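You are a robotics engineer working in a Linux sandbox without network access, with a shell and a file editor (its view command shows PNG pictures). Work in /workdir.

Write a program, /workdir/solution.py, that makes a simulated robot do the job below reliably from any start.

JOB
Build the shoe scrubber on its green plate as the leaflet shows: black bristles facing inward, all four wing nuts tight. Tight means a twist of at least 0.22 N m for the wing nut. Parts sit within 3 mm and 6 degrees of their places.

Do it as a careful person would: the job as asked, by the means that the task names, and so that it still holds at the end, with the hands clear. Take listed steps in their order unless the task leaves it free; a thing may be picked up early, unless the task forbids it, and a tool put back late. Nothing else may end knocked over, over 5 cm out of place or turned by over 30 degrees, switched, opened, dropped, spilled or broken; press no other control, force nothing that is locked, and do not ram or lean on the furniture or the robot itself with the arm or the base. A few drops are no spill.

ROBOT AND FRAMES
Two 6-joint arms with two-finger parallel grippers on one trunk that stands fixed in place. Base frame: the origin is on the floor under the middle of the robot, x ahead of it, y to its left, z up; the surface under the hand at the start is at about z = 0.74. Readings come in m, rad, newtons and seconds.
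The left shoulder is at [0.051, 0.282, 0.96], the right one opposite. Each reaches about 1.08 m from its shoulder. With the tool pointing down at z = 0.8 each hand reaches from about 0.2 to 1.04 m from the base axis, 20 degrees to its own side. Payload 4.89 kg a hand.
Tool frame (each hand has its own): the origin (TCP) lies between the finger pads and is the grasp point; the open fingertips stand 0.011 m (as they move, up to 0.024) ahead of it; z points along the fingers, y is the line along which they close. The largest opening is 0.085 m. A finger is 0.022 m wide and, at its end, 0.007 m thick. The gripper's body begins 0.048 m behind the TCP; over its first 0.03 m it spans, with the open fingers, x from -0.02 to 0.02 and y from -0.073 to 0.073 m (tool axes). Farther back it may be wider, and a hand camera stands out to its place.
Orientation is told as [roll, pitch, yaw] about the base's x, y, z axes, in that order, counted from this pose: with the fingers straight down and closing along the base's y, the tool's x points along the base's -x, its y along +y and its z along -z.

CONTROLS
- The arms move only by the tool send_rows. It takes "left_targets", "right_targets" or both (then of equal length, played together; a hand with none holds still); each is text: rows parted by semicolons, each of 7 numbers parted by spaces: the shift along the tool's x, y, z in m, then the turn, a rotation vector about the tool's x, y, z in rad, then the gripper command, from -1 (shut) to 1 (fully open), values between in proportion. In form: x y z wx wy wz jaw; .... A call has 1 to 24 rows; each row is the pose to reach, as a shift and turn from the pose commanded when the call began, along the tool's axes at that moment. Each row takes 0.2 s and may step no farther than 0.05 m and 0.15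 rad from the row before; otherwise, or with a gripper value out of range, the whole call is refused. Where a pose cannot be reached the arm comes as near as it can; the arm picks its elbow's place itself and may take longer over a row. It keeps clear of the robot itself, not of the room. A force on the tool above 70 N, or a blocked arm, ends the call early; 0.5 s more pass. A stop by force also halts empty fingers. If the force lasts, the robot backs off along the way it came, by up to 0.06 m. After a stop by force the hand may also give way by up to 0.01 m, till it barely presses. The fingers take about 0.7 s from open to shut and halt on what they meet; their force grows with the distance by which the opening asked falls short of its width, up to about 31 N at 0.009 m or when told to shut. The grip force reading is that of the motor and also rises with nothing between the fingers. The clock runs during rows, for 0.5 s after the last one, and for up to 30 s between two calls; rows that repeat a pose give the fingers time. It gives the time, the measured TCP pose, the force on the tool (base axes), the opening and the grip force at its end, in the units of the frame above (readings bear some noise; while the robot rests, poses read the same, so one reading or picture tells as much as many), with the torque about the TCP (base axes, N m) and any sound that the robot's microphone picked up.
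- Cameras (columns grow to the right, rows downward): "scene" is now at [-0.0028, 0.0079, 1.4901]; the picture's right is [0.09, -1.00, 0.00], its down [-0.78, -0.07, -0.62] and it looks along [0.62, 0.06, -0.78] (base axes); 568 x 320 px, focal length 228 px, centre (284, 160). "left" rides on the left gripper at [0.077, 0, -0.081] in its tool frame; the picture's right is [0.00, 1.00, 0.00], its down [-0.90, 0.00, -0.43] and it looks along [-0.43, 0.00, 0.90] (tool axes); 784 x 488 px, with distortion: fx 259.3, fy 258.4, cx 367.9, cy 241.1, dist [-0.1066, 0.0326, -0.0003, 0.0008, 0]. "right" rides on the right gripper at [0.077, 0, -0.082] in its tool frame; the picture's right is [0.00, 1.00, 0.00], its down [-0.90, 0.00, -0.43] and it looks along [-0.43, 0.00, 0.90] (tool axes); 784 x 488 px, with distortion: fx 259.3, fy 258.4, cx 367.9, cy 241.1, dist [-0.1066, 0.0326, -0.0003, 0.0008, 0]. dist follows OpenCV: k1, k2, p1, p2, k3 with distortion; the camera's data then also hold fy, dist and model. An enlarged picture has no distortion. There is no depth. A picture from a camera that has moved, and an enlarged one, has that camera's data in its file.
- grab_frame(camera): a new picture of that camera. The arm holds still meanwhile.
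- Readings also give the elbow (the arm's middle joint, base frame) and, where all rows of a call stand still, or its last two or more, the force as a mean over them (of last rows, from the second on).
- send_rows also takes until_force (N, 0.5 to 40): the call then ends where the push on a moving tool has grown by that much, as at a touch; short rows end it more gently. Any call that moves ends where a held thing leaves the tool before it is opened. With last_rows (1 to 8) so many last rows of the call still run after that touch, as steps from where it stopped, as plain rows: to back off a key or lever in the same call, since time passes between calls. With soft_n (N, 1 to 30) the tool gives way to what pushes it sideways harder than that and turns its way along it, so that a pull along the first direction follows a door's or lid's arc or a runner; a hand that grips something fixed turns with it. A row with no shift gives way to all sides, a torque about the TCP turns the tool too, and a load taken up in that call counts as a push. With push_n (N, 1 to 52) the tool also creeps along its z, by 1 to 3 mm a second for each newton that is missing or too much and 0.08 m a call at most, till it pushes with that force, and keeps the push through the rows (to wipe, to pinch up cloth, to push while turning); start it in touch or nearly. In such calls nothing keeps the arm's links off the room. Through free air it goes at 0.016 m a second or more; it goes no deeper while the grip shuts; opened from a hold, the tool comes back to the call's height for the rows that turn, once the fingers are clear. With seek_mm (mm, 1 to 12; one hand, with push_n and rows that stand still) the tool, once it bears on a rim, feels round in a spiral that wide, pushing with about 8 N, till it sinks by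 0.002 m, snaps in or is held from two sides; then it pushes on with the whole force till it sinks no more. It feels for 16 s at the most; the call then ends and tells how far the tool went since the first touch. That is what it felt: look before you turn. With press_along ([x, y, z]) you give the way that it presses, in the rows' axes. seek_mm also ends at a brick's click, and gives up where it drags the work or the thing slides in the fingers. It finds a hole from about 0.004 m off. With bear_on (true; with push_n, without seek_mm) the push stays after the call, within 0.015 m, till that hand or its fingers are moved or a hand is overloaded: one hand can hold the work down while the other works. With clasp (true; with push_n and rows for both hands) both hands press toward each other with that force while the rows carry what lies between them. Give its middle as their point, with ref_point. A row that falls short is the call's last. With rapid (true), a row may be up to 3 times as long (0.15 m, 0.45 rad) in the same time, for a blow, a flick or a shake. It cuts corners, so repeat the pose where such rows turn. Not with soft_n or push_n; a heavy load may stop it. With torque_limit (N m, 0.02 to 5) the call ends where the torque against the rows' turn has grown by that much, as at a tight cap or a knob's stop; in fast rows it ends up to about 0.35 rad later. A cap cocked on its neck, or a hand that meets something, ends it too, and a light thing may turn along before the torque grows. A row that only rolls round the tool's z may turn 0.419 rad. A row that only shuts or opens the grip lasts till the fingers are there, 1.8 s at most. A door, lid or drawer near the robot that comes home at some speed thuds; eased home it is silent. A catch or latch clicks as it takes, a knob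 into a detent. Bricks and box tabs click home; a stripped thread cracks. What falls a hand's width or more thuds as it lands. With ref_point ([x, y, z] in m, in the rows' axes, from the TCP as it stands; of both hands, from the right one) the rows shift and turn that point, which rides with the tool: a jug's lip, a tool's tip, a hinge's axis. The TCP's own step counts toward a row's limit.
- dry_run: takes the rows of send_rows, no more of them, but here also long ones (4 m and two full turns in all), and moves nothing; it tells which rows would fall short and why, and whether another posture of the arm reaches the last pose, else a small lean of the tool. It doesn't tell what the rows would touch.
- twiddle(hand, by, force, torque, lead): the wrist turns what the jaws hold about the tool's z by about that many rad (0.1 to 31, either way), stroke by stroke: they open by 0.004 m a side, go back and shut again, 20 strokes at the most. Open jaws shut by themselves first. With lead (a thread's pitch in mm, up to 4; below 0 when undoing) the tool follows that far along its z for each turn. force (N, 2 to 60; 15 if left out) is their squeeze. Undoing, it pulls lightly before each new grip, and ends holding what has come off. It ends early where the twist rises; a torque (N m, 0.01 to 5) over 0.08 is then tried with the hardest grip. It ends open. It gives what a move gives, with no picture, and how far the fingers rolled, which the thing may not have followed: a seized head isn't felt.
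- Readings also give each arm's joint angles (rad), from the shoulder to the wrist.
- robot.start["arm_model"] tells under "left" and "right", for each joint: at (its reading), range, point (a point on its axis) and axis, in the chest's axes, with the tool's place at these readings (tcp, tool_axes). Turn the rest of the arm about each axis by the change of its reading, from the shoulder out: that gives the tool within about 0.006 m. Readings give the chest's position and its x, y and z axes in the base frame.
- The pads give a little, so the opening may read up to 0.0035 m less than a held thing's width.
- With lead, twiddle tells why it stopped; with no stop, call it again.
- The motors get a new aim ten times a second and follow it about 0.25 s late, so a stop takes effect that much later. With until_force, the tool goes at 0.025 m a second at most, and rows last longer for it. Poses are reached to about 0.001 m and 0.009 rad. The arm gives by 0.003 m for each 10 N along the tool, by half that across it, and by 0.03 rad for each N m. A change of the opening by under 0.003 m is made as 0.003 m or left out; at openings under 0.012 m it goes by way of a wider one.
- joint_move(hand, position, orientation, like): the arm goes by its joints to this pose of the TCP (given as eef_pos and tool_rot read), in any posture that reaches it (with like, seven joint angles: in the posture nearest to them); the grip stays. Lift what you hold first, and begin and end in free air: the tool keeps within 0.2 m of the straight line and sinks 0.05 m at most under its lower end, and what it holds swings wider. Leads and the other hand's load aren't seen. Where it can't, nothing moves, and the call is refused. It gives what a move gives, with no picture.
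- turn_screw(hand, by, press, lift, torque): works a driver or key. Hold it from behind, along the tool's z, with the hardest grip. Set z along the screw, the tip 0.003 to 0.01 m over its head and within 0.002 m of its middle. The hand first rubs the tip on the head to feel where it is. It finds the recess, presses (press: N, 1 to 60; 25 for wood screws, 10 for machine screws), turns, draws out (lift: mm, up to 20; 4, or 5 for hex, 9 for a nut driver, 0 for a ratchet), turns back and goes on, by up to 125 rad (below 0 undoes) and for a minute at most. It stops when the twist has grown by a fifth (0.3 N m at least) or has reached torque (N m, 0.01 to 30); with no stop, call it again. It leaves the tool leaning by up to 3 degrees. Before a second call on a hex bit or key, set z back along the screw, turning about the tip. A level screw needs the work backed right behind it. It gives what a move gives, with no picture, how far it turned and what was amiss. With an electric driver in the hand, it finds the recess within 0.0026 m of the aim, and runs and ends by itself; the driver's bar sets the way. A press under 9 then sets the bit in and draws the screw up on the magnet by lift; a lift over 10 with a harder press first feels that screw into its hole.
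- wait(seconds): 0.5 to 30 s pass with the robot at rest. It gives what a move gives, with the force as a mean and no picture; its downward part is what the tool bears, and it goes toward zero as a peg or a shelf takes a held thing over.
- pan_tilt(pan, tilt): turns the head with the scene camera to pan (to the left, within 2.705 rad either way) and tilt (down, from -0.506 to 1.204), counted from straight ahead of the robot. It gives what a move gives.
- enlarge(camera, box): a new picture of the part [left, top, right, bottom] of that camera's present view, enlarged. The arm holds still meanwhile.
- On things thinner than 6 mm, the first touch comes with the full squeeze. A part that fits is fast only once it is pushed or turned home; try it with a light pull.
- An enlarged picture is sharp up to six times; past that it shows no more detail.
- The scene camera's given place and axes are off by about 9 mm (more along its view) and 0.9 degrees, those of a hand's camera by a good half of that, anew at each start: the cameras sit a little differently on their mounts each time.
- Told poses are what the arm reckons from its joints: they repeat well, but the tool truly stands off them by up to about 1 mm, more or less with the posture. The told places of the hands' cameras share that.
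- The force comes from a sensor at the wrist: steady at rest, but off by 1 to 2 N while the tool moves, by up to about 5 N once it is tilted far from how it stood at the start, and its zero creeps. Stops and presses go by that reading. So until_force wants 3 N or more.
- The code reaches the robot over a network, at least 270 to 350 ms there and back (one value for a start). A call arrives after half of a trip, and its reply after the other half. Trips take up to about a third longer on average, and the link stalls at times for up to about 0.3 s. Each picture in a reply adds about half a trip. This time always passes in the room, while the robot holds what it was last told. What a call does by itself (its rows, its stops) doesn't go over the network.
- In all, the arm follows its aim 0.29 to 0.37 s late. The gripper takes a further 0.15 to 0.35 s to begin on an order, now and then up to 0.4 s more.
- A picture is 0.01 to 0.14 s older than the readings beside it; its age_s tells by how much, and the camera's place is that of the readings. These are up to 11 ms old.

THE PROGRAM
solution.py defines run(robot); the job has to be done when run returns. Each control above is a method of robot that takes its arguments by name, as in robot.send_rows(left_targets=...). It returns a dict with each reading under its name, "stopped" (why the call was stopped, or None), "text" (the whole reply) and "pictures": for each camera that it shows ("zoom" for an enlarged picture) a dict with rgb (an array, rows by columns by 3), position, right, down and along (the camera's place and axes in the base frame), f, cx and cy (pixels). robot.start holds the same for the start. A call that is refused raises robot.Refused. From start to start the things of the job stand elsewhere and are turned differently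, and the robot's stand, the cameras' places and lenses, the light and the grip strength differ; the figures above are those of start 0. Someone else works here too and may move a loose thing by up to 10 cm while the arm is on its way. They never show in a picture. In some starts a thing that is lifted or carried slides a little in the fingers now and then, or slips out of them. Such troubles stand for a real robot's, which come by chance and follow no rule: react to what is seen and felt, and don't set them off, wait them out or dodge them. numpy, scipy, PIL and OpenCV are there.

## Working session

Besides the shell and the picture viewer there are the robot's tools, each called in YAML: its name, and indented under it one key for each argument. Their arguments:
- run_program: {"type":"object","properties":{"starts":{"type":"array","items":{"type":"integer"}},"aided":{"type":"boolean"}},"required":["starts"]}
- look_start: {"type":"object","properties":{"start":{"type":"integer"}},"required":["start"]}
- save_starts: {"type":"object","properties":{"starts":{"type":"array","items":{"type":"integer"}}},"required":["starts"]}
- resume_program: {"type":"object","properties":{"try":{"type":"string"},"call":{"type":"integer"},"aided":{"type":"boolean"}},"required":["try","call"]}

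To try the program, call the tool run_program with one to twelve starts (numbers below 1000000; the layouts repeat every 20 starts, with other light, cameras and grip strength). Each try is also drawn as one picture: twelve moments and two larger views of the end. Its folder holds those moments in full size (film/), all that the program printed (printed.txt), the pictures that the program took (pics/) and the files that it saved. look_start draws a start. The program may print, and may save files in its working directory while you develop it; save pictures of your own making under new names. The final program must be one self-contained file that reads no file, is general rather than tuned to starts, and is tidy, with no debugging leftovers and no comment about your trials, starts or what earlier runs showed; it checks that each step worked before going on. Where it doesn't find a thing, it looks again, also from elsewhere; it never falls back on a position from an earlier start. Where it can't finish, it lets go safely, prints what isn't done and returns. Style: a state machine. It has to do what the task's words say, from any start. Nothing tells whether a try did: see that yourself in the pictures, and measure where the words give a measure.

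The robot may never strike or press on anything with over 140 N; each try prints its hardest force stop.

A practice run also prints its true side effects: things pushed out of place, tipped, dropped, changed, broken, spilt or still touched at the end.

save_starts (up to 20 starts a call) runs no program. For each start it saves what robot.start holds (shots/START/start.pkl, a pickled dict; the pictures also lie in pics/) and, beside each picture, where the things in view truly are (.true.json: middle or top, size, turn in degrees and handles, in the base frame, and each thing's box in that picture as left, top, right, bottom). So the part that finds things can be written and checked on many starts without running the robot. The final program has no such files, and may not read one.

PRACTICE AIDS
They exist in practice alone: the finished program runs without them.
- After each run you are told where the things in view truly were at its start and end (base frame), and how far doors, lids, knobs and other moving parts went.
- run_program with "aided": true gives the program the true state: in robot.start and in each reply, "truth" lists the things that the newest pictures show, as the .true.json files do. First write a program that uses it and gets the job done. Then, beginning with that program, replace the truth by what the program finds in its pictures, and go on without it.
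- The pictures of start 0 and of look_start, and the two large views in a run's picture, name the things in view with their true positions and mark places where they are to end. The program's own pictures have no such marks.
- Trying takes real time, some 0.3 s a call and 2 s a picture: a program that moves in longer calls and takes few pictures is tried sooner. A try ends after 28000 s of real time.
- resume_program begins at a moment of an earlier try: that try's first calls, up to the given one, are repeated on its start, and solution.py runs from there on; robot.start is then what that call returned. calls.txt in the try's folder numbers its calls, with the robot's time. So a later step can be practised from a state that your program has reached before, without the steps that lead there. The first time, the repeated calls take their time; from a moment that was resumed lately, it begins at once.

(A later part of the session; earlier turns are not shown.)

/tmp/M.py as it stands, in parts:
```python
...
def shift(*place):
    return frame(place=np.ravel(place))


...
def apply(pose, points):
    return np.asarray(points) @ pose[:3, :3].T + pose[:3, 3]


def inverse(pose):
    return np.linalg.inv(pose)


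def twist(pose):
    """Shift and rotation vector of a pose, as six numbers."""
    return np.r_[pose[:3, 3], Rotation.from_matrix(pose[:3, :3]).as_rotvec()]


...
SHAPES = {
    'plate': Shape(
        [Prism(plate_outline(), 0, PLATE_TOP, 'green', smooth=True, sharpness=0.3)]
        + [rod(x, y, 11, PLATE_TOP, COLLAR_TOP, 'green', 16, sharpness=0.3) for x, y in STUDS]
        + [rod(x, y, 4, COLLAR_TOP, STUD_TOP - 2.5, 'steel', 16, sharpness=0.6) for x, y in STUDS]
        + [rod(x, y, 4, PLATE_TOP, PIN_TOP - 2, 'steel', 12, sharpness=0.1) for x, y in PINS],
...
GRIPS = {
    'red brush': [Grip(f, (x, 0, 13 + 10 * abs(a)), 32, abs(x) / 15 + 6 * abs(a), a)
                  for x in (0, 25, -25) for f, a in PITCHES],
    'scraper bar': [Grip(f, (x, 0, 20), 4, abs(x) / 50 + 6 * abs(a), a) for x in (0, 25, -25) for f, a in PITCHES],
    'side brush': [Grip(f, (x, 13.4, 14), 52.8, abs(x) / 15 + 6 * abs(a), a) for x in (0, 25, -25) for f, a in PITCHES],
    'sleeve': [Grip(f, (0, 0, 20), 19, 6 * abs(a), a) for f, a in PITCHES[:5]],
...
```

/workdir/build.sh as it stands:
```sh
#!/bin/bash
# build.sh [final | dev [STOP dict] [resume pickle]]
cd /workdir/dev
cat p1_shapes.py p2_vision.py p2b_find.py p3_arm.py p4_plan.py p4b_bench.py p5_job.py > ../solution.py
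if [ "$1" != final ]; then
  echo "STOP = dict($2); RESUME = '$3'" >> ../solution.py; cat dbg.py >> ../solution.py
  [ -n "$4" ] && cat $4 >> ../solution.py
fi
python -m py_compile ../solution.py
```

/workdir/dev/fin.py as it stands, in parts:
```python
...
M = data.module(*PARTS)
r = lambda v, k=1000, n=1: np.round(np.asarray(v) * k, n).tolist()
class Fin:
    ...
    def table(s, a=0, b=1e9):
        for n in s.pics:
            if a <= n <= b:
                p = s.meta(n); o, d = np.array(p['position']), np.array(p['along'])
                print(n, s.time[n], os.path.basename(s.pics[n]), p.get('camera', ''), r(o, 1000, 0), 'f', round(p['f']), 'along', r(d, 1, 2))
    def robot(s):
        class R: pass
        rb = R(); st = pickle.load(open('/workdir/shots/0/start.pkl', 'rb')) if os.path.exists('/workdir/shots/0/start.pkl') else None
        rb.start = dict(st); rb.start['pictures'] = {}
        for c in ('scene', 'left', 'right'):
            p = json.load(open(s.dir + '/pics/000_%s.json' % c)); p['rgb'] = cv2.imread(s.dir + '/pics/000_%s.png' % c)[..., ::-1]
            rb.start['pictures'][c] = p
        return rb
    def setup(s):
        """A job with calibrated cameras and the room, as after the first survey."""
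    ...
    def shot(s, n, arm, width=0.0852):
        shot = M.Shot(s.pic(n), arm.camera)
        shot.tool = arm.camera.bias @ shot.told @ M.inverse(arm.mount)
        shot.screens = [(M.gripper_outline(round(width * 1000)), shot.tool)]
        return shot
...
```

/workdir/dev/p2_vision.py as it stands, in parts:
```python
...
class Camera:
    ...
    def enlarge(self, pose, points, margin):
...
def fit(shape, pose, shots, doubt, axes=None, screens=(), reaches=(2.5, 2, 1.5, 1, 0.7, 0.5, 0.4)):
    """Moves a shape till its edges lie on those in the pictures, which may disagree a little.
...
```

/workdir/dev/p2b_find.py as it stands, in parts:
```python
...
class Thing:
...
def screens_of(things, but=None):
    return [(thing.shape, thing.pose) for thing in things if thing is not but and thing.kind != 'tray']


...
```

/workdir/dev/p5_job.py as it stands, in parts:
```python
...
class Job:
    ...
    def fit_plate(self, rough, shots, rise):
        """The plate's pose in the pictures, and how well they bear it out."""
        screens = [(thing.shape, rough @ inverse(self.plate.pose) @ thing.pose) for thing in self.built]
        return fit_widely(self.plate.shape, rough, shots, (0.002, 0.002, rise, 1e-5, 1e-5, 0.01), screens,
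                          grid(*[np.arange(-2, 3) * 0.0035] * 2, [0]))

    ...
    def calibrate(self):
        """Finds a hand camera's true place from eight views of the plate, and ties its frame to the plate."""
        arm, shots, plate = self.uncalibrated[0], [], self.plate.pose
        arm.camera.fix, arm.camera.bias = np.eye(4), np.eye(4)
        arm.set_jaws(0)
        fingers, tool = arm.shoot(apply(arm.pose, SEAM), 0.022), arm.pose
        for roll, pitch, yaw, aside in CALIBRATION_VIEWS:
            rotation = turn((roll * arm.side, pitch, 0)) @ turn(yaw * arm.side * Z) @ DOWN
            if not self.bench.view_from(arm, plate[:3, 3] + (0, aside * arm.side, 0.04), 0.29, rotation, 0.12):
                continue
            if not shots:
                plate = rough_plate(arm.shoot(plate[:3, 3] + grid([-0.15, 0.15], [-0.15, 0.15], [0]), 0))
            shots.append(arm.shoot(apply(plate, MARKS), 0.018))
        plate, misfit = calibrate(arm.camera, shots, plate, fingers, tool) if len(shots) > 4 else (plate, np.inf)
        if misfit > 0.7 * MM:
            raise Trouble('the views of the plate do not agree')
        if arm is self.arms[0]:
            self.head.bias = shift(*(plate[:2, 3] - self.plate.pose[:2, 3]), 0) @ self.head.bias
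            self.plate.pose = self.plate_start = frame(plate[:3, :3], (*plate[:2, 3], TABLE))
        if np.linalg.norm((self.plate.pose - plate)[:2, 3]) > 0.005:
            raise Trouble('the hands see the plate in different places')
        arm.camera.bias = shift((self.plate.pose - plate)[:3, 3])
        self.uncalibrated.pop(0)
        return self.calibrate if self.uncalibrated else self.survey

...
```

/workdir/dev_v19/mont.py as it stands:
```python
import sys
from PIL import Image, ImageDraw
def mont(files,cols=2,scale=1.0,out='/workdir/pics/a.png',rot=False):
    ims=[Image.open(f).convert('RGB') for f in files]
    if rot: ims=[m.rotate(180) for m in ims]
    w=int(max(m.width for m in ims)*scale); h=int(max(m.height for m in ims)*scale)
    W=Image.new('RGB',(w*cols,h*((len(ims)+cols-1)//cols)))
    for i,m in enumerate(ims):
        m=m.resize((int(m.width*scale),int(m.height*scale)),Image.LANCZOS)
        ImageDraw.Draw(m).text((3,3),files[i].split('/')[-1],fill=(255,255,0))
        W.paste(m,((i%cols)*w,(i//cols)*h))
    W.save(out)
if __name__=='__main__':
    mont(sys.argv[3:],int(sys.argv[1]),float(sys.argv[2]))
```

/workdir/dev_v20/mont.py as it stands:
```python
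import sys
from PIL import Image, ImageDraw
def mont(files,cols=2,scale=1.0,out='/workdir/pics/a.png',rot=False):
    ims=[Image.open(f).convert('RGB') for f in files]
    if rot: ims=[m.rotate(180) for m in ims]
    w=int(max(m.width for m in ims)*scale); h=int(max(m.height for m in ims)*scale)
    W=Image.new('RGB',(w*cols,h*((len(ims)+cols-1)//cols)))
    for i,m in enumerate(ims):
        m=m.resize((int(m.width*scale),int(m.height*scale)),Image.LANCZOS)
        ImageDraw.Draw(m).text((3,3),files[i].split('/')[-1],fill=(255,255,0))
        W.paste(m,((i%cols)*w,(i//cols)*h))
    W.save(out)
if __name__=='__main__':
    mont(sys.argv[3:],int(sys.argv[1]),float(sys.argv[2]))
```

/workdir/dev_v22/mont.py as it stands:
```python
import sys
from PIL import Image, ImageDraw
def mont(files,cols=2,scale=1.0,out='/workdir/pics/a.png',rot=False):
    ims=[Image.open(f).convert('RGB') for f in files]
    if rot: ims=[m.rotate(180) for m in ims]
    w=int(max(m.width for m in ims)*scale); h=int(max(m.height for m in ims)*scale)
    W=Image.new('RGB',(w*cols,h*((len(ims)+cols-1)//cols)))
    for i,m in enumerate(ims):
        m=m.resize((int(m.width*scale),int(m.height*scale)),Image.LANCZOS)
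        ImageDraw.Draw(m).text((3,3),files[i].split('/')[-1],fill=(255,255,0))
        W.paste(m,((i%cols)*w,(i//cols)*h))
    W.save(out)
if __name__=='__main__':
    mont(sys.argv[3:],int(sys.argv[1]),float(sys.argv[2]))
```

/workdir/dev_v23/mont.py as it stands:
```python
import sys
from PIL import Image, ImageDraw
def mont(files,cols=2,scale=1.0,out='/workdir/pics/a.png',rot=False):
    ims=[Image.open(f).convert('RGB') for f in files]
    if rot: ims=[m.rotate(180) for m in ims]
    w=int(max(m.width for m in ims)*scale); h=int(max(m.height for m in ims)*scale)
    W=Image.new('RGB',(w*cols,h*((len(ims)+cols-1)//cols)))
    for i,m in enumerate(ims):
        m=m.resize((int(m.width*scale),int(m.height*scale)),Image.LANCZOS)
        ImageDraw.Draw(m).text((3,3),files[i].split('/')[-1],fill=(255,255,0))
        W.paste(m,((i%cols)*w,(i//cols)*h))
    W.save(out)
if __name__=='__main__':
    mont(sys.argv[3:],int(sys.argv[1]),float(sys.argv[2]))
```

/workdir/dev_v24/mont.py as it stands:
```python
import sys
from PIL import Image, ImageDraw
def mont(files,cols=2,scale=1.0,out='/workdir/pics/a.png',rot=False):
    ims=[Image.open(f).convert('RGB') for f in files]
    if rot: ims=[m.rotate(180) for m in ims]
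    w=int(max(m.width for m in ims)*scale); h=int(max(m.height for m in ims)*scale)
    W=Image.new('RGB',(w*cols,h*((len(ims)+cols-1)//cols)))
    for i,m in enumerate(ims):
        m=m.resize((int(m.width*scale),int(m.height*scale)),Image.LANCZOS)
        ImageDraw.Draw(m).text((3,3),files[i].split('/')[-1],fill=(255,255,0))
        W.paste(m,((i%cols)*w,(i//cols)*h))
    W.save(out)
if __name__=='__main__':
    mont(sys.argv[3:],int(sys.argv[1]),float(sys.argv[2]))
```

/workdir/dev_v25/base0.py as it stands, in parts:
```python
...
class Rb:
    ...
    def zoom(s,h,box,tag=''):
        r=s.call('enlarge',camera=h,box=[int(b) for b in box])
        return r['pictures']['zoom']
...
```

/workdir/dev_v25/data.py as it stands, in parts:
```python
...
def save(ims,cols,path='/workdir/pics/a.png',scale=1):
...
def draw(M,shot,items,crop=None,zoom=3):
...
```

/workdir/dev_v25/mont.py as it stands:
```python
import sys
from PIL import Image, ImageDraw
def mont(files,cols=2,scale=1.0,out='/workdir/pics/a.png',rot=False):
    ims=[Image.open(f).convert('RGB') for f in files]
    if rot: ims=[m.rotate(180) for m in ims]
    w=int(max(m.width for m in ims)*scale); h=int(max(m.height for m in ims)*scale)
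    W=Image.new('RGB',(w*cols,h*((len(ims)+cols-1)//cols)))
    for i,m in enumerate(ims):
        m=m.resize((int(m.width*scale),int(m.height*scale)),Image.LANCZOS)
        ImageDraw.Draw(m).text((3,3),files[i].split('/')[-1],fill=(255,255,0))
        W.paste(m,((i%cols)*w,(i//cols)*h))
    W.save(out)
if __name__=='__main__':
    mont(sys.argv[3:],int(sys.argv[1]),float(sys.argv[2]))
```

run_program:
  starts: [128,136,131,127,121,122,123]

```text
start 128: the program ran to its end; ended at 99 s after 45 calls; force stops 0; side effects: none; picture: runs/035_start128/film.png
truly, at the start (base frame, m): green scrubber plate middle [0.658, 0.005, 0.789], turned -84.0 degrees; red bottom brush middle [0.722, 0.182, 0.769], turned -90.0 degrees; red bottom brush middle [0.722, 0.246, 0.769], turned -90.0 degrees; red bottom brush middle [0.743, 0.337, 0.769], turned -89.0 degrees; scraper bar middle [0.72, 0.38, 0.766], turned 0.0 degrees; black side brush middle [0.722, -0.18, 0.764], turned -90.0 degrees; scraper bar middle [0.711, -0.389, 0.766], turned 33.0 degrees; black side brush middle [0.722, -0.27, 0.764], turned -90.0 degrees; spacer sleeve middle [0.534, 0.241, 0.749], turned 86.0 degrees; spacer sleeve middle [0.53, 0.31, 0.749], turned -87.0 degrees; spacer sleeve middle [0.44, 0.356, 0.755], turned -113.0 degrees; spacer sleeve middle [0.389, 0.203, 0.755], turned 20.0 degrees; wing nut middle [0.529, -0.206, 0.748], turned 2.0 degrees; wing nut middle [0.5, -0.254, 0.748], turned -121.0 degrees; wing nut middle [0.517, -0.428, 0.748], turned -17.0 degrees; wing nut middle [0.581, -0.391, 0.757], turned 172.0 degrees
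truly, at the end (base frame, m): green scrubber plate middle [0.658, 0.005, 0.789], turned -84.0 degrees; red bottom brush middle [0.722, 0.182, 0.769], turned -90.0 degrees; red bottom brush middle [0.722, 0.246, 0.769], turned -90.0 degrees; red bottom brush middle [0.743, 0.337, 0.769], turned -89.0 degrees; scraper bar middle [0.72, 0.38, 0.766], turned 0.0 degrees; black side brush middle [0.722, -0.18, 0.764], turned -90.0 degrees; scraper bar middle [0.711, -0.389, 0.766], turned 33.0 degrees; black side brush middle [0.722, -0.27, 0.764], turned -90.0 degrees; spacer sleeve middle [0.534, 0.241, 0.749], turned 86.0 degrees; spacer sleeve middle [0.53, 0.31, 0.749], turned -87.0 degrees; spacer sleeve middle [0.44, 0.356, 0.755], turned -113.0 degrees; spacer sleeve middle [0.389, 0.203, 0.755], turned 20.0 degrees; wing nut middle [0.529, -0.206, 0.748], turned 2.0 degrees; wing nut middle [0.5, -0.254, 0.748], turned -121.0 degrees; wing nut middle [0.517, -0.428, 0.748], turned -17.0 degrees; wing nut middle [0.581, -0.391, 0.757], turned 172.0 degrees
CAL left 8 [657.8   4.4 740.3] yaw 96.18 misfit 0.15 [10.6  1.2 -1.4  6.4 -7.1 -5.3] [10, 10, 10, 10, 10, 10, 10, 10]
CAL right 8 [658.5   4.3 740.5] yaw 96.09 misfit 0.27 [ -3.5  -0.3   1.8 -10.8  -0.3   2.7] [10, 10, 10, 10, 9, 10, 10, 10]

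start 136: the program ran to its end; ended at 99 s after 45 calls; force stops 0; side effects: none; picture: runs/035_start136/film.png
truly, at the start (base frame, m): green scrubber plate middle [0.602, 0.053, 0.789], turned -93.0 degrees; red bottom brush middle [0.628, 0.237, 0.769], turned -89.0 degrees; red bottom brush middle [0.626, 0.301, 0.769], turned -89.0 degrees; red bottom brush middle [0.624, 0.365, 0.769], turned -89.0 degrees; scraper bar middle [0.676, 0.446, 0.766], turned 8.0 degrees; black side brush middle [0.622, -0.13, 0.764], turned -90.0 degrees; scraper bar middle [0.62, -0.32, 0.766], turned 0.0 degrees; black side brush middle [0.697, -0.23, 0.764], turned -101.0 degrees; spacer sleeve middle [0.465, 0.4, 0.764], turned 152.0 degrees; spacer sleeve middle [0.281, 0.261, 0.755], turned 12.0 degrees; spacer sleeve middle [0.435, 0.336, 0.749], turned 100.0 degrees; spacer sleeve middle [0.41, 0.251, 0.755], turned 151.0 degrees; wing nut middle [0.386, -0.236, 0.748], turned -13.0 degrees; wing nut middle [0.388, -0.32, 0.748], turned 69.0 degrees; wing nut middle [0.431, -0.344, 0.748], turned -88.0 degrees; wing nut middle [0.47, -0.152, 0.757], turned -85.0 degrees
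truly, at the end (base frame, m): green scrubber plate middle [0.602, 0.053, 0.789], turned -93.0 degrees; red bottom brush middle [0.628, 0.237, 0.769], turned -89.0 degrees; red bottom brush middle [0.626, 0.301, 0.769], turned -89.0 degrees; red bottom brush middle [0.624, 0.365, 0.769], turned -89.0 degrees; scraper bar middle [0.676, 0.446, 0.766], turned 8.0 degrees; black side brush middle [0.622, -0.13, 0.764], turned -90.0 degrees; scraper bar middle [0.62, -0.32, 0.766], turned 0.0 degrees; black side brush middle [0.697, -0.23, 0.764], turned -101.0 degrees; spacer sleeve middle [0.465, 0.4, 0.764], turned 152.0 degrees; spacer sleeve middle [0.281, 0.261, 0.755], turned 12.0 degrees; spacer sleeve middle [0.435, 0.336, 0.749], turned 100.0 degrees; spacer sleeve middle [0.41, 0.251, 0.755], turned 151.0 degrees; wing nut middle [0.386, -0.236, 0.748], turned -13.0 degrees; wing nut middle [0.388, -0.32, 0.748], turned 69.0 degrees; wing nut middle [0.431, -0.344, 0.748], turned -88.0 degrees; wing nut middle [0.47, -0.152, 0.757], turned -85.0 degrees
CAL left 8 [601.   53.1 740.8] yaw 87.32 misfit 0.18 [ 0.2 -6.5 -4.5  7.1  9.5 -0.7] [10, 10, 10, 10, 10, 10, 10, 10]
CAL right 8 [602.2  53.3 739.7] yaw 87.30 misfit 0.18 [  0.8   1.1 -20.3  -6.   -0.   -5.8] [10, 10, 10, 10, 10, 10, 10, 10]

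start 131: the program ran to its end; ended at 99 s after 45 calls; force stops 0; side effects: none; picture: runs/035_start131/film.png
truly, at the start (base frame, m): green scrubber plate middle [0.757, -0.008, 0.789], turned -179.0 degrees; red bottom brush middle [0.801, 0.156, 0.769], turned -100.0 degrees; red bottom brush middle [0.771, 0.237, 0.769], turned -91.0 degrees; red bottom brush middle [0.773, 0.301, 0.769], turned -91.0 degrees; scraper bar middle [0.844, 0.392, 0.766], turned -162.0 degrees; black side brush middle [0.772, -0.179, 0.764], turned -90.0 degrees; scraper bar middle [0.8, -0.357, 0.766], turned 161.0 degrees; black side brush middle [0.772, -0.269, 0.764], turned -90.0 degrees; spacer sleeve middle [0.618, 0.37, 0.764], turned 179.0 degrees; spacer sleeve middle [0.504, 0.198, 0.755], turned -57.0 degrees; spacer sleeve middle [0.585, 0.221, 0.749], turned 93.0 degrees; spacer sleeve middle [0.496, 0.26, 0.755], turned 92.0 degrees; wing nut middle [0.562, -0.253, 0.748], turned -87.0 degrees; wing nut middle [0.62, -0.189, 0.757], turned 18.0 degrees; wing nut middle [0.606, -0.43, 0.748], turned -90.0 degrees; wing nut middle [0.572, -0.374, 0.748], turned 66.0 degrees
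truly, at the end (base frame, m): green scrubber plate middle [0.757, -0.008, 0.789], turned -179.0 degrees; red bottom brush middle [0.801, 0.156, 0.769], turned -100.0 degrees; red bottom brush middle [0.771, 0.237, 0.769], turned -91.0 degrees; red bottom brush middle [0.773, 0.301, 0.769], turned -91.0 degrees; scraper bar middle [0.844, 0.392, 0.766], turned -162.0 degrees; black side brush middle [0.772, -0.179, 0.764], turned -90.0 degrees; scraper bar middle [0.8, -0.357, 0.766], turned 161.0 degrees; black side brush middle [0.772, -0.269, 0.764], turned -90.0 degrees; spacer sleeve middle [0.618, 0.37, 0.764], turned 179.0 degrees; spacer sleeve middle [0.504, 0.198, 0.755], turned -57.0 degrees; spacer sleeve middle [0.585, 0.221, 0.749], turned 93.0 degrees; spacer sleeve middle [0.496, 0.26, 0.755], turned 92.0 degrees; wing nut middle [0.562, -0.253, 0.748], turned -87.0 degrees; wing nut middle [0.62, -0.189, 0.757], turned 18.0 degrees; wing nut middle [0.606, -0.43, 0.748], turned -90.0 degrees; wing nut middle [0.572, -0.374, 0.748], turned 66.0 degrees
CAL left 8 [755.   -8.8 740.6] yaw 1.13 misfit 0.19 [ -1.5   4.5 -13.9   6.6  -5.1  -7.1] [10, 10, 10, 10, 10, 10, 10, 10]
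CAL right 8 [756.9  -9.1 740.1] yaw 1.17 misfit 0.15 [ 3.  -6.5  4.6 -9.6  0.3 -3.3] [10, 10, 10, 10, 10, 10, 10, 10]

start 127: the program ran to its end; ended at 97 s after 45 calls; force stops 0; side effects: none; picture: runs/035_start127/film.png
truly, at the start (base frame, m): green scrubber plate middle [0.797, 0.059, 0.789], turned -87.0 degrees; red bottom brush middle [0.822, 0.232, 0.769], turned -90.0 degrees; red bottom brush middle [0.822, 0.296, 0.769], turned -90.0 degrees; red bottom brush middle [0.918, 0.347, 0.769], turned 86.0 degrees; scraper bar middle [0.863, 0.428, 0.766], turned 174.0 degrees; black side brush middle [0.822, -0.13, 0.764], turned -90.0 degrees; scraper bar middle [0.844, -0.33, 0.766], turned -155.0 degrees; black side brush middle [0.822, -0.22, 0.764], turned -90.0 degrees; spacer sleeve middle [0.715, 0.362, 0.764], turned -78.0 degrees; spacer sleeve middle [0.703, 0.402, 0.764], turned 110.0 degrees; spacer sleeve middle [0.589, 0.409, 0.755], turned -138.0 degrees; spacer sleeve middle [0.629, 0.434, 0.755], turned 178.0 degrees; wing nut middle [0.618, -0.238, 0.748], turned -178.0 degrees; wing nut middle [0.587, -0.138, 0.748], turned -114.0 degrees; wing nut middle [0.612, -0.196, 0.748], turned 29.0 degrees; wing nut middle [0.685, -0.231, 0.757], turned 15.0 degrees
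truly, at the end (base frame, m): green scrubber plate middle [0.797, 0.059, 0.789], turned -87.0 degrees; red bottom brush middle [0.822, 0.232, 0.769], turned -90.0 degrees; red bottom brush middle [0.822, 0.296, 0.769], turned -90.0 degrees; red bottom brush middle [0.918, 0.347, 0.769], turned 86.0 degrees; scraper bar middle [0.863, 0.428, 0.766], turned 174.0 degrees; black side brush middle [0.822, -0.13, 0.764], turned -90.0 degrees; scraper bar middle [0.844, -0.33, 0.766], turned -155.0 degrees; black side brush middle [0.822, -0.22, 0.764], turned -90.0 degrees; spacer sleeve middle [0.715, 0.362, 0.764], turned -78.0 degrees; spacer sleeve middle [0.703, 0.402, 0.764], turned 110.0 degrees; spacer sleeve middle [0.589, 0.409, 0.755], turned -138.0 degrees; spacer sleeve middle [0.629, 0.434, 0.755], turned 178.0 degrees; wing nut middle [0.618, -0.238, 0.748], turned -178.0 degrees; wing nut middle [0.587, -0.138, 0.748], turned -114.0 degrees; wing nut middle [0.612, -0.196, 0.748], turned 29.0 degrees; wing nut middle [0.685, -0.231, 0.757], turned 15.0 degrees
CAL left 8 [796.3  58.1 740.2] yaw 92.82 misfit 0.24 [-1.6 -2.   1.3  2.5 -4.1  3.8] [10, 10, 10, 10, 10, 10, 10, 10]
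CAL right 8 [796.4  58.8 739.8] yaw 92.77 misfit 0.18 [  2.    1.8 -12.6  -3.2   8.1  -2.9] [10, 10, 10, 10, 10, 10, 10, 10]

start 121: the program ran to its end; ended at 98 s after 45 calls; force stops 0; side effects: none; picture: runs/035_start121/film.png
truly, at the start (base frame, m): green scrubber plate middle [0.61, 0.006, 0.789], turned -91.0 degrees; red bottom brush middle [0.683, 0.193, 0.769], turned -85.0 degrees; red bottom brush middle [0.678, 0.257, 0.769], turned -85.0 degrees; red bottom brush middle [0.673, 0.321, 0.769], turned -85.0 degrees; scraper bar middle [0.665, 0.39, 0.766], turned 5.0 degrees; black side brush middle [0.672, -0.179, 0.764], turned -90.0 degrees; scraper bar middle [0.76, -0.431, 0.746], turned -179.0 degrees; black side brush middle [0.715, -0.28, 0.764], turned 107.0 degrees; spacer sleeve middle [0.523, 0.283, 0.764], turned 166.0 degrees; spacer sleeve middle [0.409, 0.184, 0.755], turned 164.0 degrees; spacer sleeve middle [0.409, 0.263, 0.755], turned -107.0 degrees; spacer sleeve middle [0.469, 0.313, 0.755], turned -5.0 degrees; wing nut middle [0.49, -0.205, 0.748], turned -32.0 degrees; wing nut middle [0.449, -0.29, 0.748], turned -168.0 degrees; wing nut middle [0.518, -0.424, 0.748], turned -146.0 degrees; wing nut middle [0.471, -0.364, 0.748], turned 108.0 degrees
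truly, at the end (base frame, m): green scrubber plate middle [0.61, 0.006, 0.789], turned -91.0 degrees; red bottom brush middle [0.683, 0.193, 0.769], turned -85.0 degrees; red bottom brush middle [0.678, 0.257, 0.769], turned -85.0 degrees; red bottom brush middle [0.673, 0.321, 0.769], turned -85.0 degrees; scraper bar middle [0.665, 0.39, 0.766], turned 5.0 degrees; black side brush middle [0.672, -0.179, 0.764], turned -90.0 degrees; scraper bar middle [0.76, -0.431, 0.746], turned -179.0 degrees; black side brush middle [0.715, -0.28, 0.764], turned 107.0 degrees; spacer sleeve middle [0.523, 0.283, 0.764], turned 166.0 degrees; spacer sleeve middle [0.409, 0.184, 0.755], turned 164.0 degrees; spacer sleeve middle [0.409, 0.263, 0.755], turned -107.0 degrees; spacer sleeve middle [0.469, 0.313, 0.755], turned -5.0 degrees; wing nut middle [0.49, -0.205, 0.748], turned -32.0 degrees; wing nut middle [0.449, -0.29, 0.748], turned -168.0 degrees; wing nut middle [0.518, -0.424, 0.748], turned -146.0 degrees; wing nut middle [0.471, -0.364, 0.748], turned 108.0 degrees
CAL left 8 [608.8   5.4 739.7] yaw 88.60 misfit 0.19 [-1.3 -6.8  6.2  4.5  5.5 -8.8] [10, 10, 10, 10, 10, 10, 10, 10]
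CAL right 8 [609.8   5.5 740.2] yaw 88.67 misfit 0.21 [-2.6  2.7 -9.3 -0.2  4.8 -2.3] [10, 10, 10, 10, 10, 10, 10, 10]

start 122: the program ran to its end; ended at 96 s after 45 calls; force stops 0; side effects: none; picture: runs/035_start122/film.png
truly, at the start (base frame, m): green scrubber plate middle [0.691, 0.067, 0.789], turned 3.0 degrees; red bottom brush middle [0.772, 0.232, 0.769], turned -90.0 degrees; red bottom brush middle [0.772, 0.296, 0.769], turned -90.0 degrees; red bottom brush middle [0.772, 0.36, 0.769], turned -90.0 degrees; scraper bar middle [0.831, 0.442, 0.766], turned 179.0 degrees; black side brush middle [0.772, -0.129, 0.764], turned -90.0 degrees; scraper bar middle [0.797, -0.338, 0.766], turned -157.0 degrees; black side brush middle [0.85, -0.222, 0.764], turned -106.0 degrees; spacer sleeve middle [0.482, 0.243, 0.755], turned 23.0 degrees; spacer sleeve middle [0.558, 0.273, 0.755], turned 150.0 degrees; spacer sleeve middle [0.571, 0.409, 0.749], turned 96.0 degrees; spacer sleeve middle [0.605, 0.335, 0.764], turned -160.0 degrees; wing nut middle [0.554, -0.128, 0.748], turned -166.0 degrees; wing nut middle [0.554, -0.315, 0.748], turned -145.0 degrees; wing nut middle [0.619, -0.24, 0.757], turned -125.0 degrees; wing nut middle [0.63, -0.313, 0.76], turned 0.0 degrees
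truly, at the end (base frame, m): green scrubber plate middle [0.691, 0.067, 0.789], turned 3.0 degrees; red bottom brush middle [0.772, 0.232, 0.769], turned -90.0 degrees; red bottom brush middle [0.772, 0.296, 0.769], turned -90.0 degrees; red bottom brush middle [0.772, 0.36, 0.769], turned -90.0 degrees; scraper bar middle [0.831, 0.442, 0.766], turned 179.0 degrees; black side brush middle [0.772, -0.129, 0.764], turned -90.0 degrees; scraper bar middle [0.797, -0.338, 0.766], turned -157.0 degrees; black side brush middle [0.85, -0.222, 0.764], turned -106.0 degrees; spacer sleeve middle [0.482, 0.243, 0.755], turned 23.0 degrees; spacer sleeve middle [0.558, 0.273, 0.755], turned 150.0 degrees; spacer sleeve middle [0.571, 0.409, 0.749], turned 96.0 degrees; spacer sleeve middle [0.605, 0.335, 0.764], turned -160.0 degrees; wing nut middle [0.554, -0.128, 0.748], turned -166.0 degrees; wing nut middle [0.554, -0.315, 0.748], turned -145.0 degrees; wing nut middle [0.619, -0.24, 0.757], turned -125.0 degrees; wing nut middle [0.63, -0.313, 0.76], turned 0.0 degrees
CAL left 8 [691.   67.  740.2] yaw 3.30 misfit 0.22 [ 2.  -5.4  3.1  0.2 -4.6 -2.3] [10, 10, 10, 10, 10, 10, 10, 10]
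CAL right 8 [691.   66.9 740.3] yaw 3.24 misfit 0.20 [ 1.5  0.1 -8.8 -5.3  8.2 13.8] [10, 10, 10, 10, 10, 10, 10, 10]

start 123: the program ran to its end; ended at 98 s after 45 calls; force stops 0; side effects: none; picture: runs/035_start123/film.png
truly, at the start (base frame, m): green scrubber plate middle [0.636, 0.057, 0.789], turned -84.0 degrees; red bottom brush middle [0.672, 0.232, 0.769], turned -90.0 degrees; red bottom brush middle [0.672, 0.296, 0.769], turned -90.0 degrees; red bottom brush middle [0.672, 0.36, 0.769], turned -90.0 degrees; scraper bar middle [0.717, 0.404, 0.766], turned -1.0 degrees; black side brush middle [0.672, -0.13, 0.764], turned -90.0 degrees; scraper bar middle [0.765, -0.384, 0.746], turned 179.0 degrees; black side brush middle [0.672, -0.22, 0.764], turned -90.0 degrees; spacer sleeve middle [0.369, 0.276, 0.755], turned 131.0 degrees; spacer sleeve middle [0.57, 0.417, 0.764], turned 20.0 degrees; spacer sleeve middle [0.46, 0.308, 0.755], turned 137.0 degrees; spacer sleeve middle [0.534, 0.406, 0.764], turned -170.0 degrees; wing nut middle [0.44, -0.162, 0.748], turned 57.0 degrees; wing nut middle [0.458, -0.344, 0.748], turned 6.0 degrees; wing nut middle [0.493, -0.255, 0.748], turned 179.0 degrees; wing nut middle [0.457, -0.219, 0.748], turned -3.0 degrees
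truly, at the end (base frame, m): green scrubber plate middle [0.636, 0.057, 0.789], turned -84.0 degrees; red bottom brush middle [0.672, 0.232, 0.769], turned -90.0 degrees; red bottom brush middle [0.672, 0.296, 0.769], turned -90.0 degrees; red bottom brush middle [0.672, 0.36, 0.769], turned -90.0 degrees; scraper bar middle [0.717, 0.404, 0.766], turned -1.0 degrees; black side brush middle [0.672, -0.13, 0.764], turned -90.0 degrees; scraper bar middle [0.765, -0.384, 0.746], turned 179.0 degrees; black side brush middle [0.672, -0.22, 0.764], turned -90.0 degrees; spacer sleeve middle [0.369, 0.276, 0.755], turned 131.0 degrees; spacer sleeve middle [0.57, 0.417, 0.764], turned 20.0 degrees; spacer sleeve middle [0.46, 0.308, 0.755], turned 137.0 degrees; spacer sleeve middle [0.534, 0.406, 0.764], turned -170.0 degrees; wing nut middle [0.44, -0.162, 0.748], turned 57.0 degrees; wing nut middle [0.458, -0.344, 0.748], turned 6.0 degrees; wing nut middle [0.493, -0.255, 0.748], turned 179.0 degrees; wing nut middle [0.457, -0.219, 0.748], turned -3.0 degrees
CAL left 8 [635.7  56.9 740.2] yaw 95.79 misfit 0.16 [ 5.  -3.7 -4.8  6.7  3.2 -2.8] [10, 10, 10, 10, 10, 10, 10, 10]
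CAL right 8 [635.8  56.9 740.4] yaw 95.90 misfit 0.18 [  4.9  -5.3  -2.3 -13.3   3.7  -3.1] [10, 10, 10, 10, 10, 10, 10, 10]
```

```bash
cd /workdir; ./build.sh final; sed -i 's/if misfit > 0.7 \* MM:/if misfit > 0.5 * MM:/' dev/p5_job.py; sed -n 700,735p runs/031_start129/calls.txt | cut -c1-220; cat runs/031_start129/printed.txt; cd dev; python -c "
from fin import *
F=Fin('031_start129'); F.table(700,760)"
```

```text
700 1730.9 s send_rows
701 1736.9 s send_rows
702 1740.2 s send_rows
703 1740.6 s enlarge
704 1742.7 s send_rows
705 1746.1 s send_rows
706 1747.8 s send_rows
707 1749.6 s send_rows
708 1754.5 s send_rows
709 1754.9 s enlarge
710 1755.5 s enlarge
711 1756.7 s enlarge
712 1758.0 s send_rows
713 1761.2 s send_rows
714 1768.6 s send_rows
715 1770.8 s send_rows
716 1772.3 s send_rows
717 1773.7 s send_rows
718 1775.1 s send_rows
719 1776.6 s send_rows
720 1778.1 s send_rows
721 1779.5 s send_rows
722 1780.8 s send_rows
723 1782.3 s send_rows
724 1783.7 s send_rows
725 1785.1 s send_rows
726 1787.2 s send_rows
727 1789.8 s send_rows
728 1791.8 s send_rows
729 1793.4 s send_rows
730 1795.0 s send_rows
731 1797.4 s send_rows
732 1798.7 s send_rows
733 1800.3 s send_rows
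734 1801.4 s send_rows
735 1805.2 s send_rows
red brush built in
red brush built in
red brush built in
scraper bar built in
scraper bar built in
sleeve built in
sleeve built in
sleeve built in
sleeve built in
side brush built in
side brush built in
wing nut built in
wing nut built in
wing nut built in
tighten: the jaws have lost the wing nut
inspect: the wing nut is not where it was
wing nut built in
The shoe scrubber is built.
703 1740.6 763_zoom.png  [587.0, -189.0, 901.0] f 1434 along [-0.11, -0.41, -0.9]
709 1754.9 769_zoom.png  [751.0, 168.0, 975.0] f 966 along [0.41, -0.12, -0.9]
710 1755.5 770_zoom.png  [751.0, 168.0, 975.0] f 358 along [0.41, -0.12, -0.9]
711 1756.7 771_zoom.png  [751.0, 168.0, 975.0] f 1536 along [0.41, -0.12, -0.9]
737 1807.5 798_zoom.png  [431.0, 242.0, 1136.0] f 464 along [0.43, -0.0, -0.9]
739 1811.0 800_zoom.png  [701.0, 241.0, 1137.0] f 472 along [0.43, -0.0, -0.9]
741 1814.3 802_zoom.png  [702.0, 480.0, 1138.0] f 474 along [0.43, 0.01, -0.9]
743 1817.8 804_zoom.png  [431.0, 481.0, 1137.0] f 465 along [0.43, 0.0, -0.9]
746 1825.0 807_zoom.png  [433.0, -101.0, 1137.0] f 468 along [0.43, 0.0, -0.9]
748 1828.6 809_zoom.png  [703.0, -101.0, 1137.0] f 468 along [0.43, 0.0, -0.9]
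750 1831.9 811_zoom.png  [703.0, -341.0, 1136.0] f 466 along [0.43, 0.0, -0.9]
752 1835.4 813_zoom.png  [433.0, -340.0, 1136.0] f 466 along [0.43, 0.0, -0.9]
755 1866.9 816_zoom.png  [782.0, 264.0, 972.0] f 1536 along [0.3, -0.31, -0.9]
758 1873.8 819_zoom.png  [796.0, 143.0, 926.0] f 1193 along [0.3, 0.31, -0.9]
```

```bash
cd /workdir; python dev/mont.py 2 0.8 runs/031_start129/pics/{769,770,771,802,816,819}_zoom.png
```

```text
(no output)
```

View /workdir/pics/a.png

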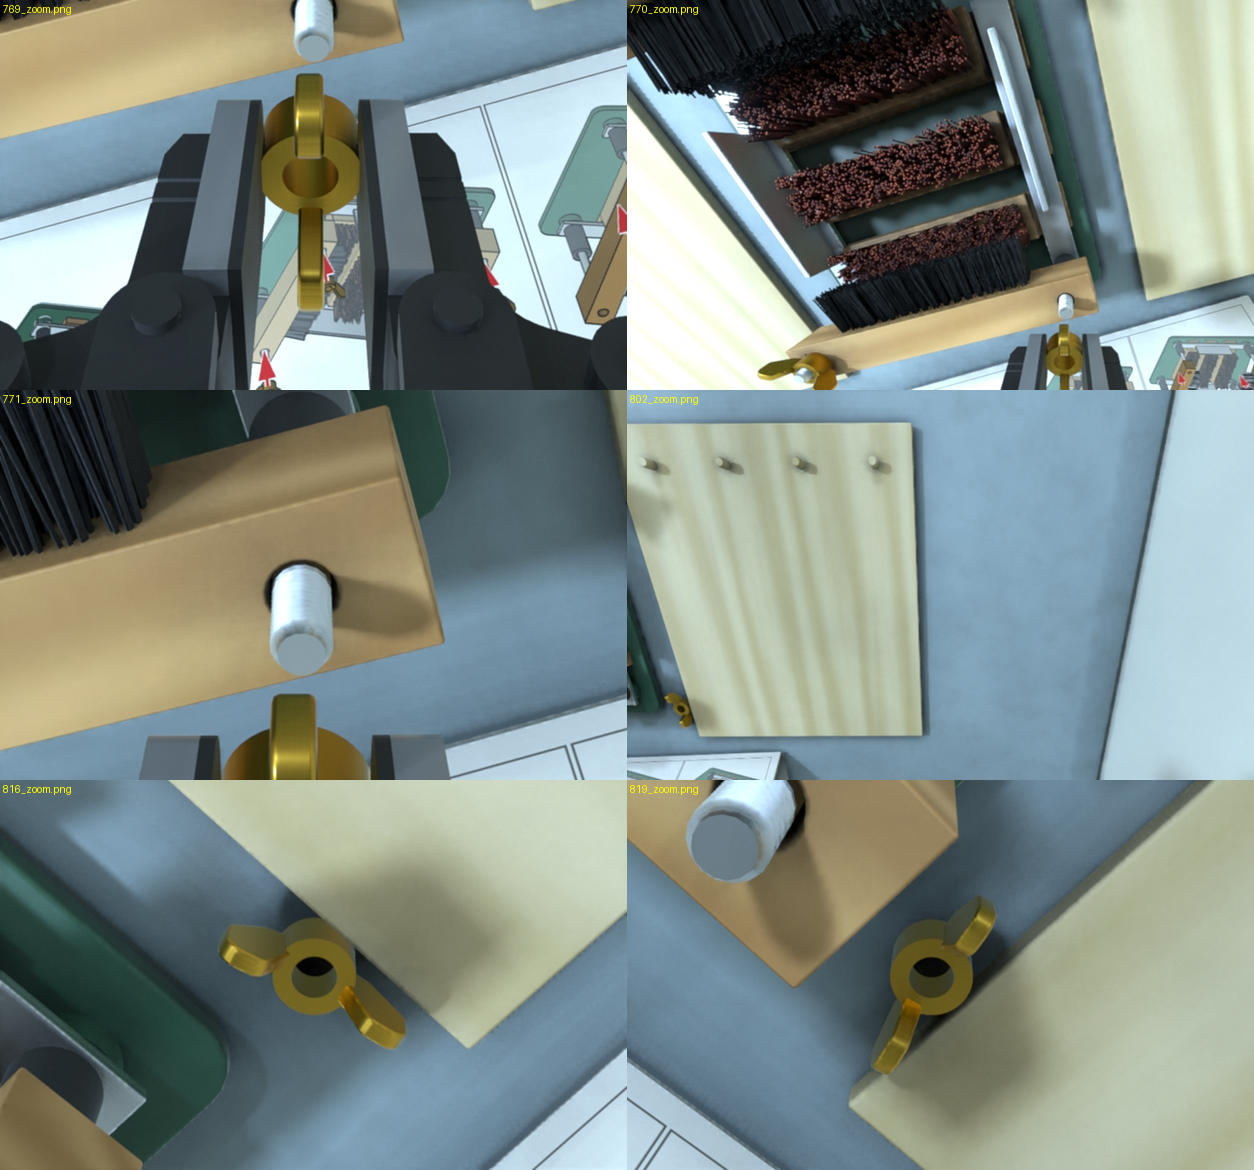

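```bash
cd /workdir; cat > solution.py <<'E'
def run(robot):
    s = robot.start
    print(s.get('text', '')[:1500])
    o = robot.enlarge(camera='left', box=[268, 200, 468, 325])
    o = robot.enlarge(camera='right', box=[268, 200, 468, 325])
    o = robot.grab_frame(camera='left')
    print([t for t in o.get('truth', []) if 'nut' in t['name']])
    o = robot.grab_frame(camera='right')
    print([t for t in o.get('truth', []) if 'nut' in t['name']])
E
```

```text
(no output)
```

resume_program:
  try: "runs/031_start129"
  call: 714
  aided: true

```text
start 129: the program ran to its end; ended at 1771 s after 4 calls; force stops 0; side effects: ss nut3 is still touched; picture: runs/036_start129/film.png
truly, at the start (base frame, m): green scrubber plate middle [0.731, 0.067, 0.789], turned -1.0 degrees; red bottom brush middle [0.772, 0.232, 0.769], turned -90.0 degrees; red bottom brush middle [0.772, 0.296, 0.769], turned -90.0 degrees; red bottom brush middle [0.772, 0.36, 0.769], turned -90.0 degrees; scraper bar middle [0.77, 0.43, 0.766], turned 0.0 degrees; black side brush middle [0.772, -0.13, 0.764], turned -90.0 degrees; scraper bar middle [0.869, -0.339, 0.766], turned 34.0 degrees; black side brush middle [0.772, -0.22, 0.764], turned -90.0 degrees; spacer sleeve middle [0.631, 0.274, 0.764], turned 102.0 degrees; spacer sleeve middle [0.5, 0.43, 0.755], turned -83.0 degrees; spacer sleeve middle [0.467, 0.255, 0.755], turned -175.0 degrees; spacer sleeve middle [0.556, 0.322, 0.755], turned -67.0 degrees; wing nut middle [0.618, -0.358, 0.748], turned 9.0 degrees; wing nut middle [0.556, -0.293, 0.748], turned 168.0 degrees; wing nut middle [0.546, -0.117, 0.748], turned 166.0 degrees; wing nut middle [0.614, -0.274, 0.757], turned 54.0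 degrees
truly, at the end (base frame, m): green scrubber plate middle [0.731, 0.067, 0.789], turned -1.0 degrees; red bottom brush middle [0.73, 0.067, 0.77], turned 179.0 degrees; red bottom brush middle [0.681, 0.068, 0.77], turned 179.0 degrees; red bottom brush middle [0.781, 0.066, 0.77], turned 179.0 degrees; scraper bar middle [0.733, 0.151, 0.775], turned -1.0 degrees; black side brush middle [0.81, 0.066, 0.807], turned 179.0 degrees; scraper bar middle [0.729, -0.017, 0.775], turned -1.0 degrees; black side brush middle [0.651, 0.069, 0.807], turned -1.0 degrees; spacer sleeve middle [0.64, 0.152, 0.777], turned 87.0 degrees; spacer sleeve middle [0.825, 0.148, 0.777], turned -116.0 degrees; spacer sleeve middle [0.637, -0.014, 0.777], turned -98.0 degrees; wing nut middle [0.822, -0.018, 0.833], turned -132.0 degrees; wing nut middle [0.639, 0.152, 0.833], turned -40.0 degrees; wing nut middle [0.636, -0.014, 0.833], turned 2.0 degrees; wing nut middle [0.813, 0.153, 0.842], turned 134.0 degrees; leaflet middle [1.008, 0.085, 0.873], turned -88.0 degrees
clock: 1768.6
left_eef_pos: [0.8151, 0.1503, 0.8576]
left_tool_rot: [0.004, -0.021, -0.306]
left_ft_force: [0.3, -1.6, 0.8]
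left_mean force: [-1.59, -1.72, 6.44]
left_torque: [0.22, -0.01, 0.03]
left_width: 0.0152
left_grasp_force: 27.6
left_joint angles: [0.175, 0.853, 0.0, 1.089, 1.963, 1.573, -0.131]
left_elbow: [0.3741, 0.3569, 1.2402]
right_eef_pos: [0.2806, -0.4101, 1.1004]
right_tool_rot: [0.007, 0.005, 0.002]
right_ft_force: [-1.0, 1.2, -2.3]
right_mean force: [-0.85, 1.21, -2.19]
right_torque: [-0.16, -0.19, -0.04]
right_width: 0.0848
right_grasp_force: 0.0
right_joint angles: [-0.611, -0.799, 0.0, 2.147, 1.337, 1.569, -0.611]
right_elbow: [-0.1861, -0.2399, 1.2558]
left joints allow a turn about the tool's z of: [2.793, -3.142]
the left tool went since the first touch: [-0.0043, 0.0003, -0.0086]
chest position: [-0.0001, 0.0002, 0.9601]
chest axes: [[1.0, 0.0, 0.0], [0.0, 1.0, 0.0], [0.0, 0.0, 1.0]]
head pan, tilt: [0.002, 0.899]
stopped in row 2 (left hand): it sank and bears again, or is held from two sides; the commanded pose is now the measured one
[{'name': 'wing nut', 'centre': [0.822, -0.018, 0.833], 'size': [0.039, 0.016, 0.022], 'yaw': -132.0, 'tilt': 0, 'foot_top_z': [0.822, 0.843]}, {'name': 'wing nut', 'centre': [0.639, 0.152, 0.833], 'size': [0.039, 0.016, 0.022], 'yaw': -40.0, 'tilt': 0, 'foot_top_z': [0.822, 0.843]}, {'name': 'wing nut', 'centre': [0.636, -0.014, 0.833], 'size': [0.039, 0.016, 0.022], 'yaw': 2.0, 'tilt': 0, 'foot_top_z': [0.822, 0.843]}, {'name': 'wing nut', 'centre': [0.813, 0.153, 0.842], 'size': [0.039, 0.016, 0.022], 'yaw': 134.0, 'tilt': 47, 'foot_top_z': [0.819, 0.864]}]
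[{'name': 'wing nut', 'centre': [0.822, -0.018, 0.833], 'size': [0.039, 0.016, 0.022], 'yaw': -132.0, 'tilt': 0, 'foot_top_z': [0.822, 0.843]}, {'name': 'wing nut', 'centre': [0.639, 0.152, 0.833], 'size': [0.039, 0.016, 0.022], 'yaw': -40.0, 'tilt': 0, 'foot_top_z': [0.822, 0.843]}, {'name': 'wing nut', 'centre': [0.636, -0.014, 0.833], 'size': [0.039, 0.016, 0.022], 'yaw': 2.0, 'tilt': 0, 'foot_top_z': [0.822, 0.843]}, {'name': 'wing nut', 'centre': [0.813, 0.153, 0.842], 'size': [0.039, 0.016, 0.022], 'yaw': 134.0, 'tilt': 47, 'foot_top_z': [0.819, 0.864]}]
```

```bash
cd /workdir; ./build.sh final; cd dev; cat > t58.py <<'E'
from fin import *
F=Fin('031_start129'); job=F.setup()
arm=job.arms[0]
print('fix',r(M.twist(arm.camera.fix)),'plate',r(M.twist(job.plate.pose)),'bias',r(arm.camera.bias[:3,3]))
a,b,c=[F.shot(n,arm,0.0152) for n in (709,710,711)]
tool=a.tool; print('tool',r(tool[:3,3]))
g=M.GRIPS['wing nut'][0]; S=M.SHAPES['wing nut']
pose=tool@M.inverse(g.pose)
p,share=M.fit(S,pose,[a],(0.001,0.0005,0.004,0.012,0.1,0.015),tool@M.shift(g.point))
print('held',share,r(M.twist(M.inverse(pose)@p)),r(p[:3,3]))
for seat in job.seats[:-4]:
    seat.thing=M.Thing(seat.kind,job.plate.pose@seat.pose)
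for sh in (b,c): sh.screens.append((S,p))
pose,share=job.fit_plate(job.plate.pose,[b],0.0005)
print('wide',share,r(M.twist(M.inverse(job.plate.pose)@pose)))
print(r(M.apply(pose,M.MARKS)[6:]))
pose2,share=M.fit(job.plate.shape,pose,[c],(0.0007,0.0007,0.0001,1e-5,1e-5,1e-5),screens=M.screens_of(job.built),reaches=(1,0.7,0.5,0.3,0.3))
print('close',share,r(M.apply(pose2,M.MARKS)[6:]))
data.save([data.draw(M,a,[(S,p)],zoom=1),data.draw(M,b,[(job.plate.shape,pose)],zoom=1),data.draw(M,c,[(job.plate.shape,pose2)],zoom=1),cv2.imread(sorted(glob.glob('/workdir/runs/036_start129/pics/*zoom.png'))[-2])[...,::-1]],2,'/workdir/pics/a.png',1)
E
python t58.py; ls ../runs/036_start129/pics
```

```text
fix [0.3, -1.5, 3.6, 4.6, 2.4, 6.0] plate [730.1, 67.1, 740.0, 0.0, 0.0, 3128.2] bias [0.0, 0.0, -0.6]
tool [824.9, 146.5, 892.3]
held 0.9872639498645313 [-0.0, 0.1, -0.5, -0.1, 13.4, 1.3] [824.9, 146.6, 864.4]
wide 0.5472217938876619 [6.6, -2.7, -0.0, 0.0, -0.0, 5.2]
[[817.2, 152.1, 838.0], [815.9, -13.9, 838.0], [631.2, 153.7, 838.0], [629.9, -12.3, 838.0]]
close 0.449148236128569 [[817.3, 152.1, 838.0], [816.0, -13.9, 838.0], [631.3, 153.7, 838.0], [630.0, -12.3, 838.0]]
776_zoom.json
776_zoom.png
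777_zoom.json
777_zoom.png
778_left.json
778_left.png
779_right.json
779_right.png
```

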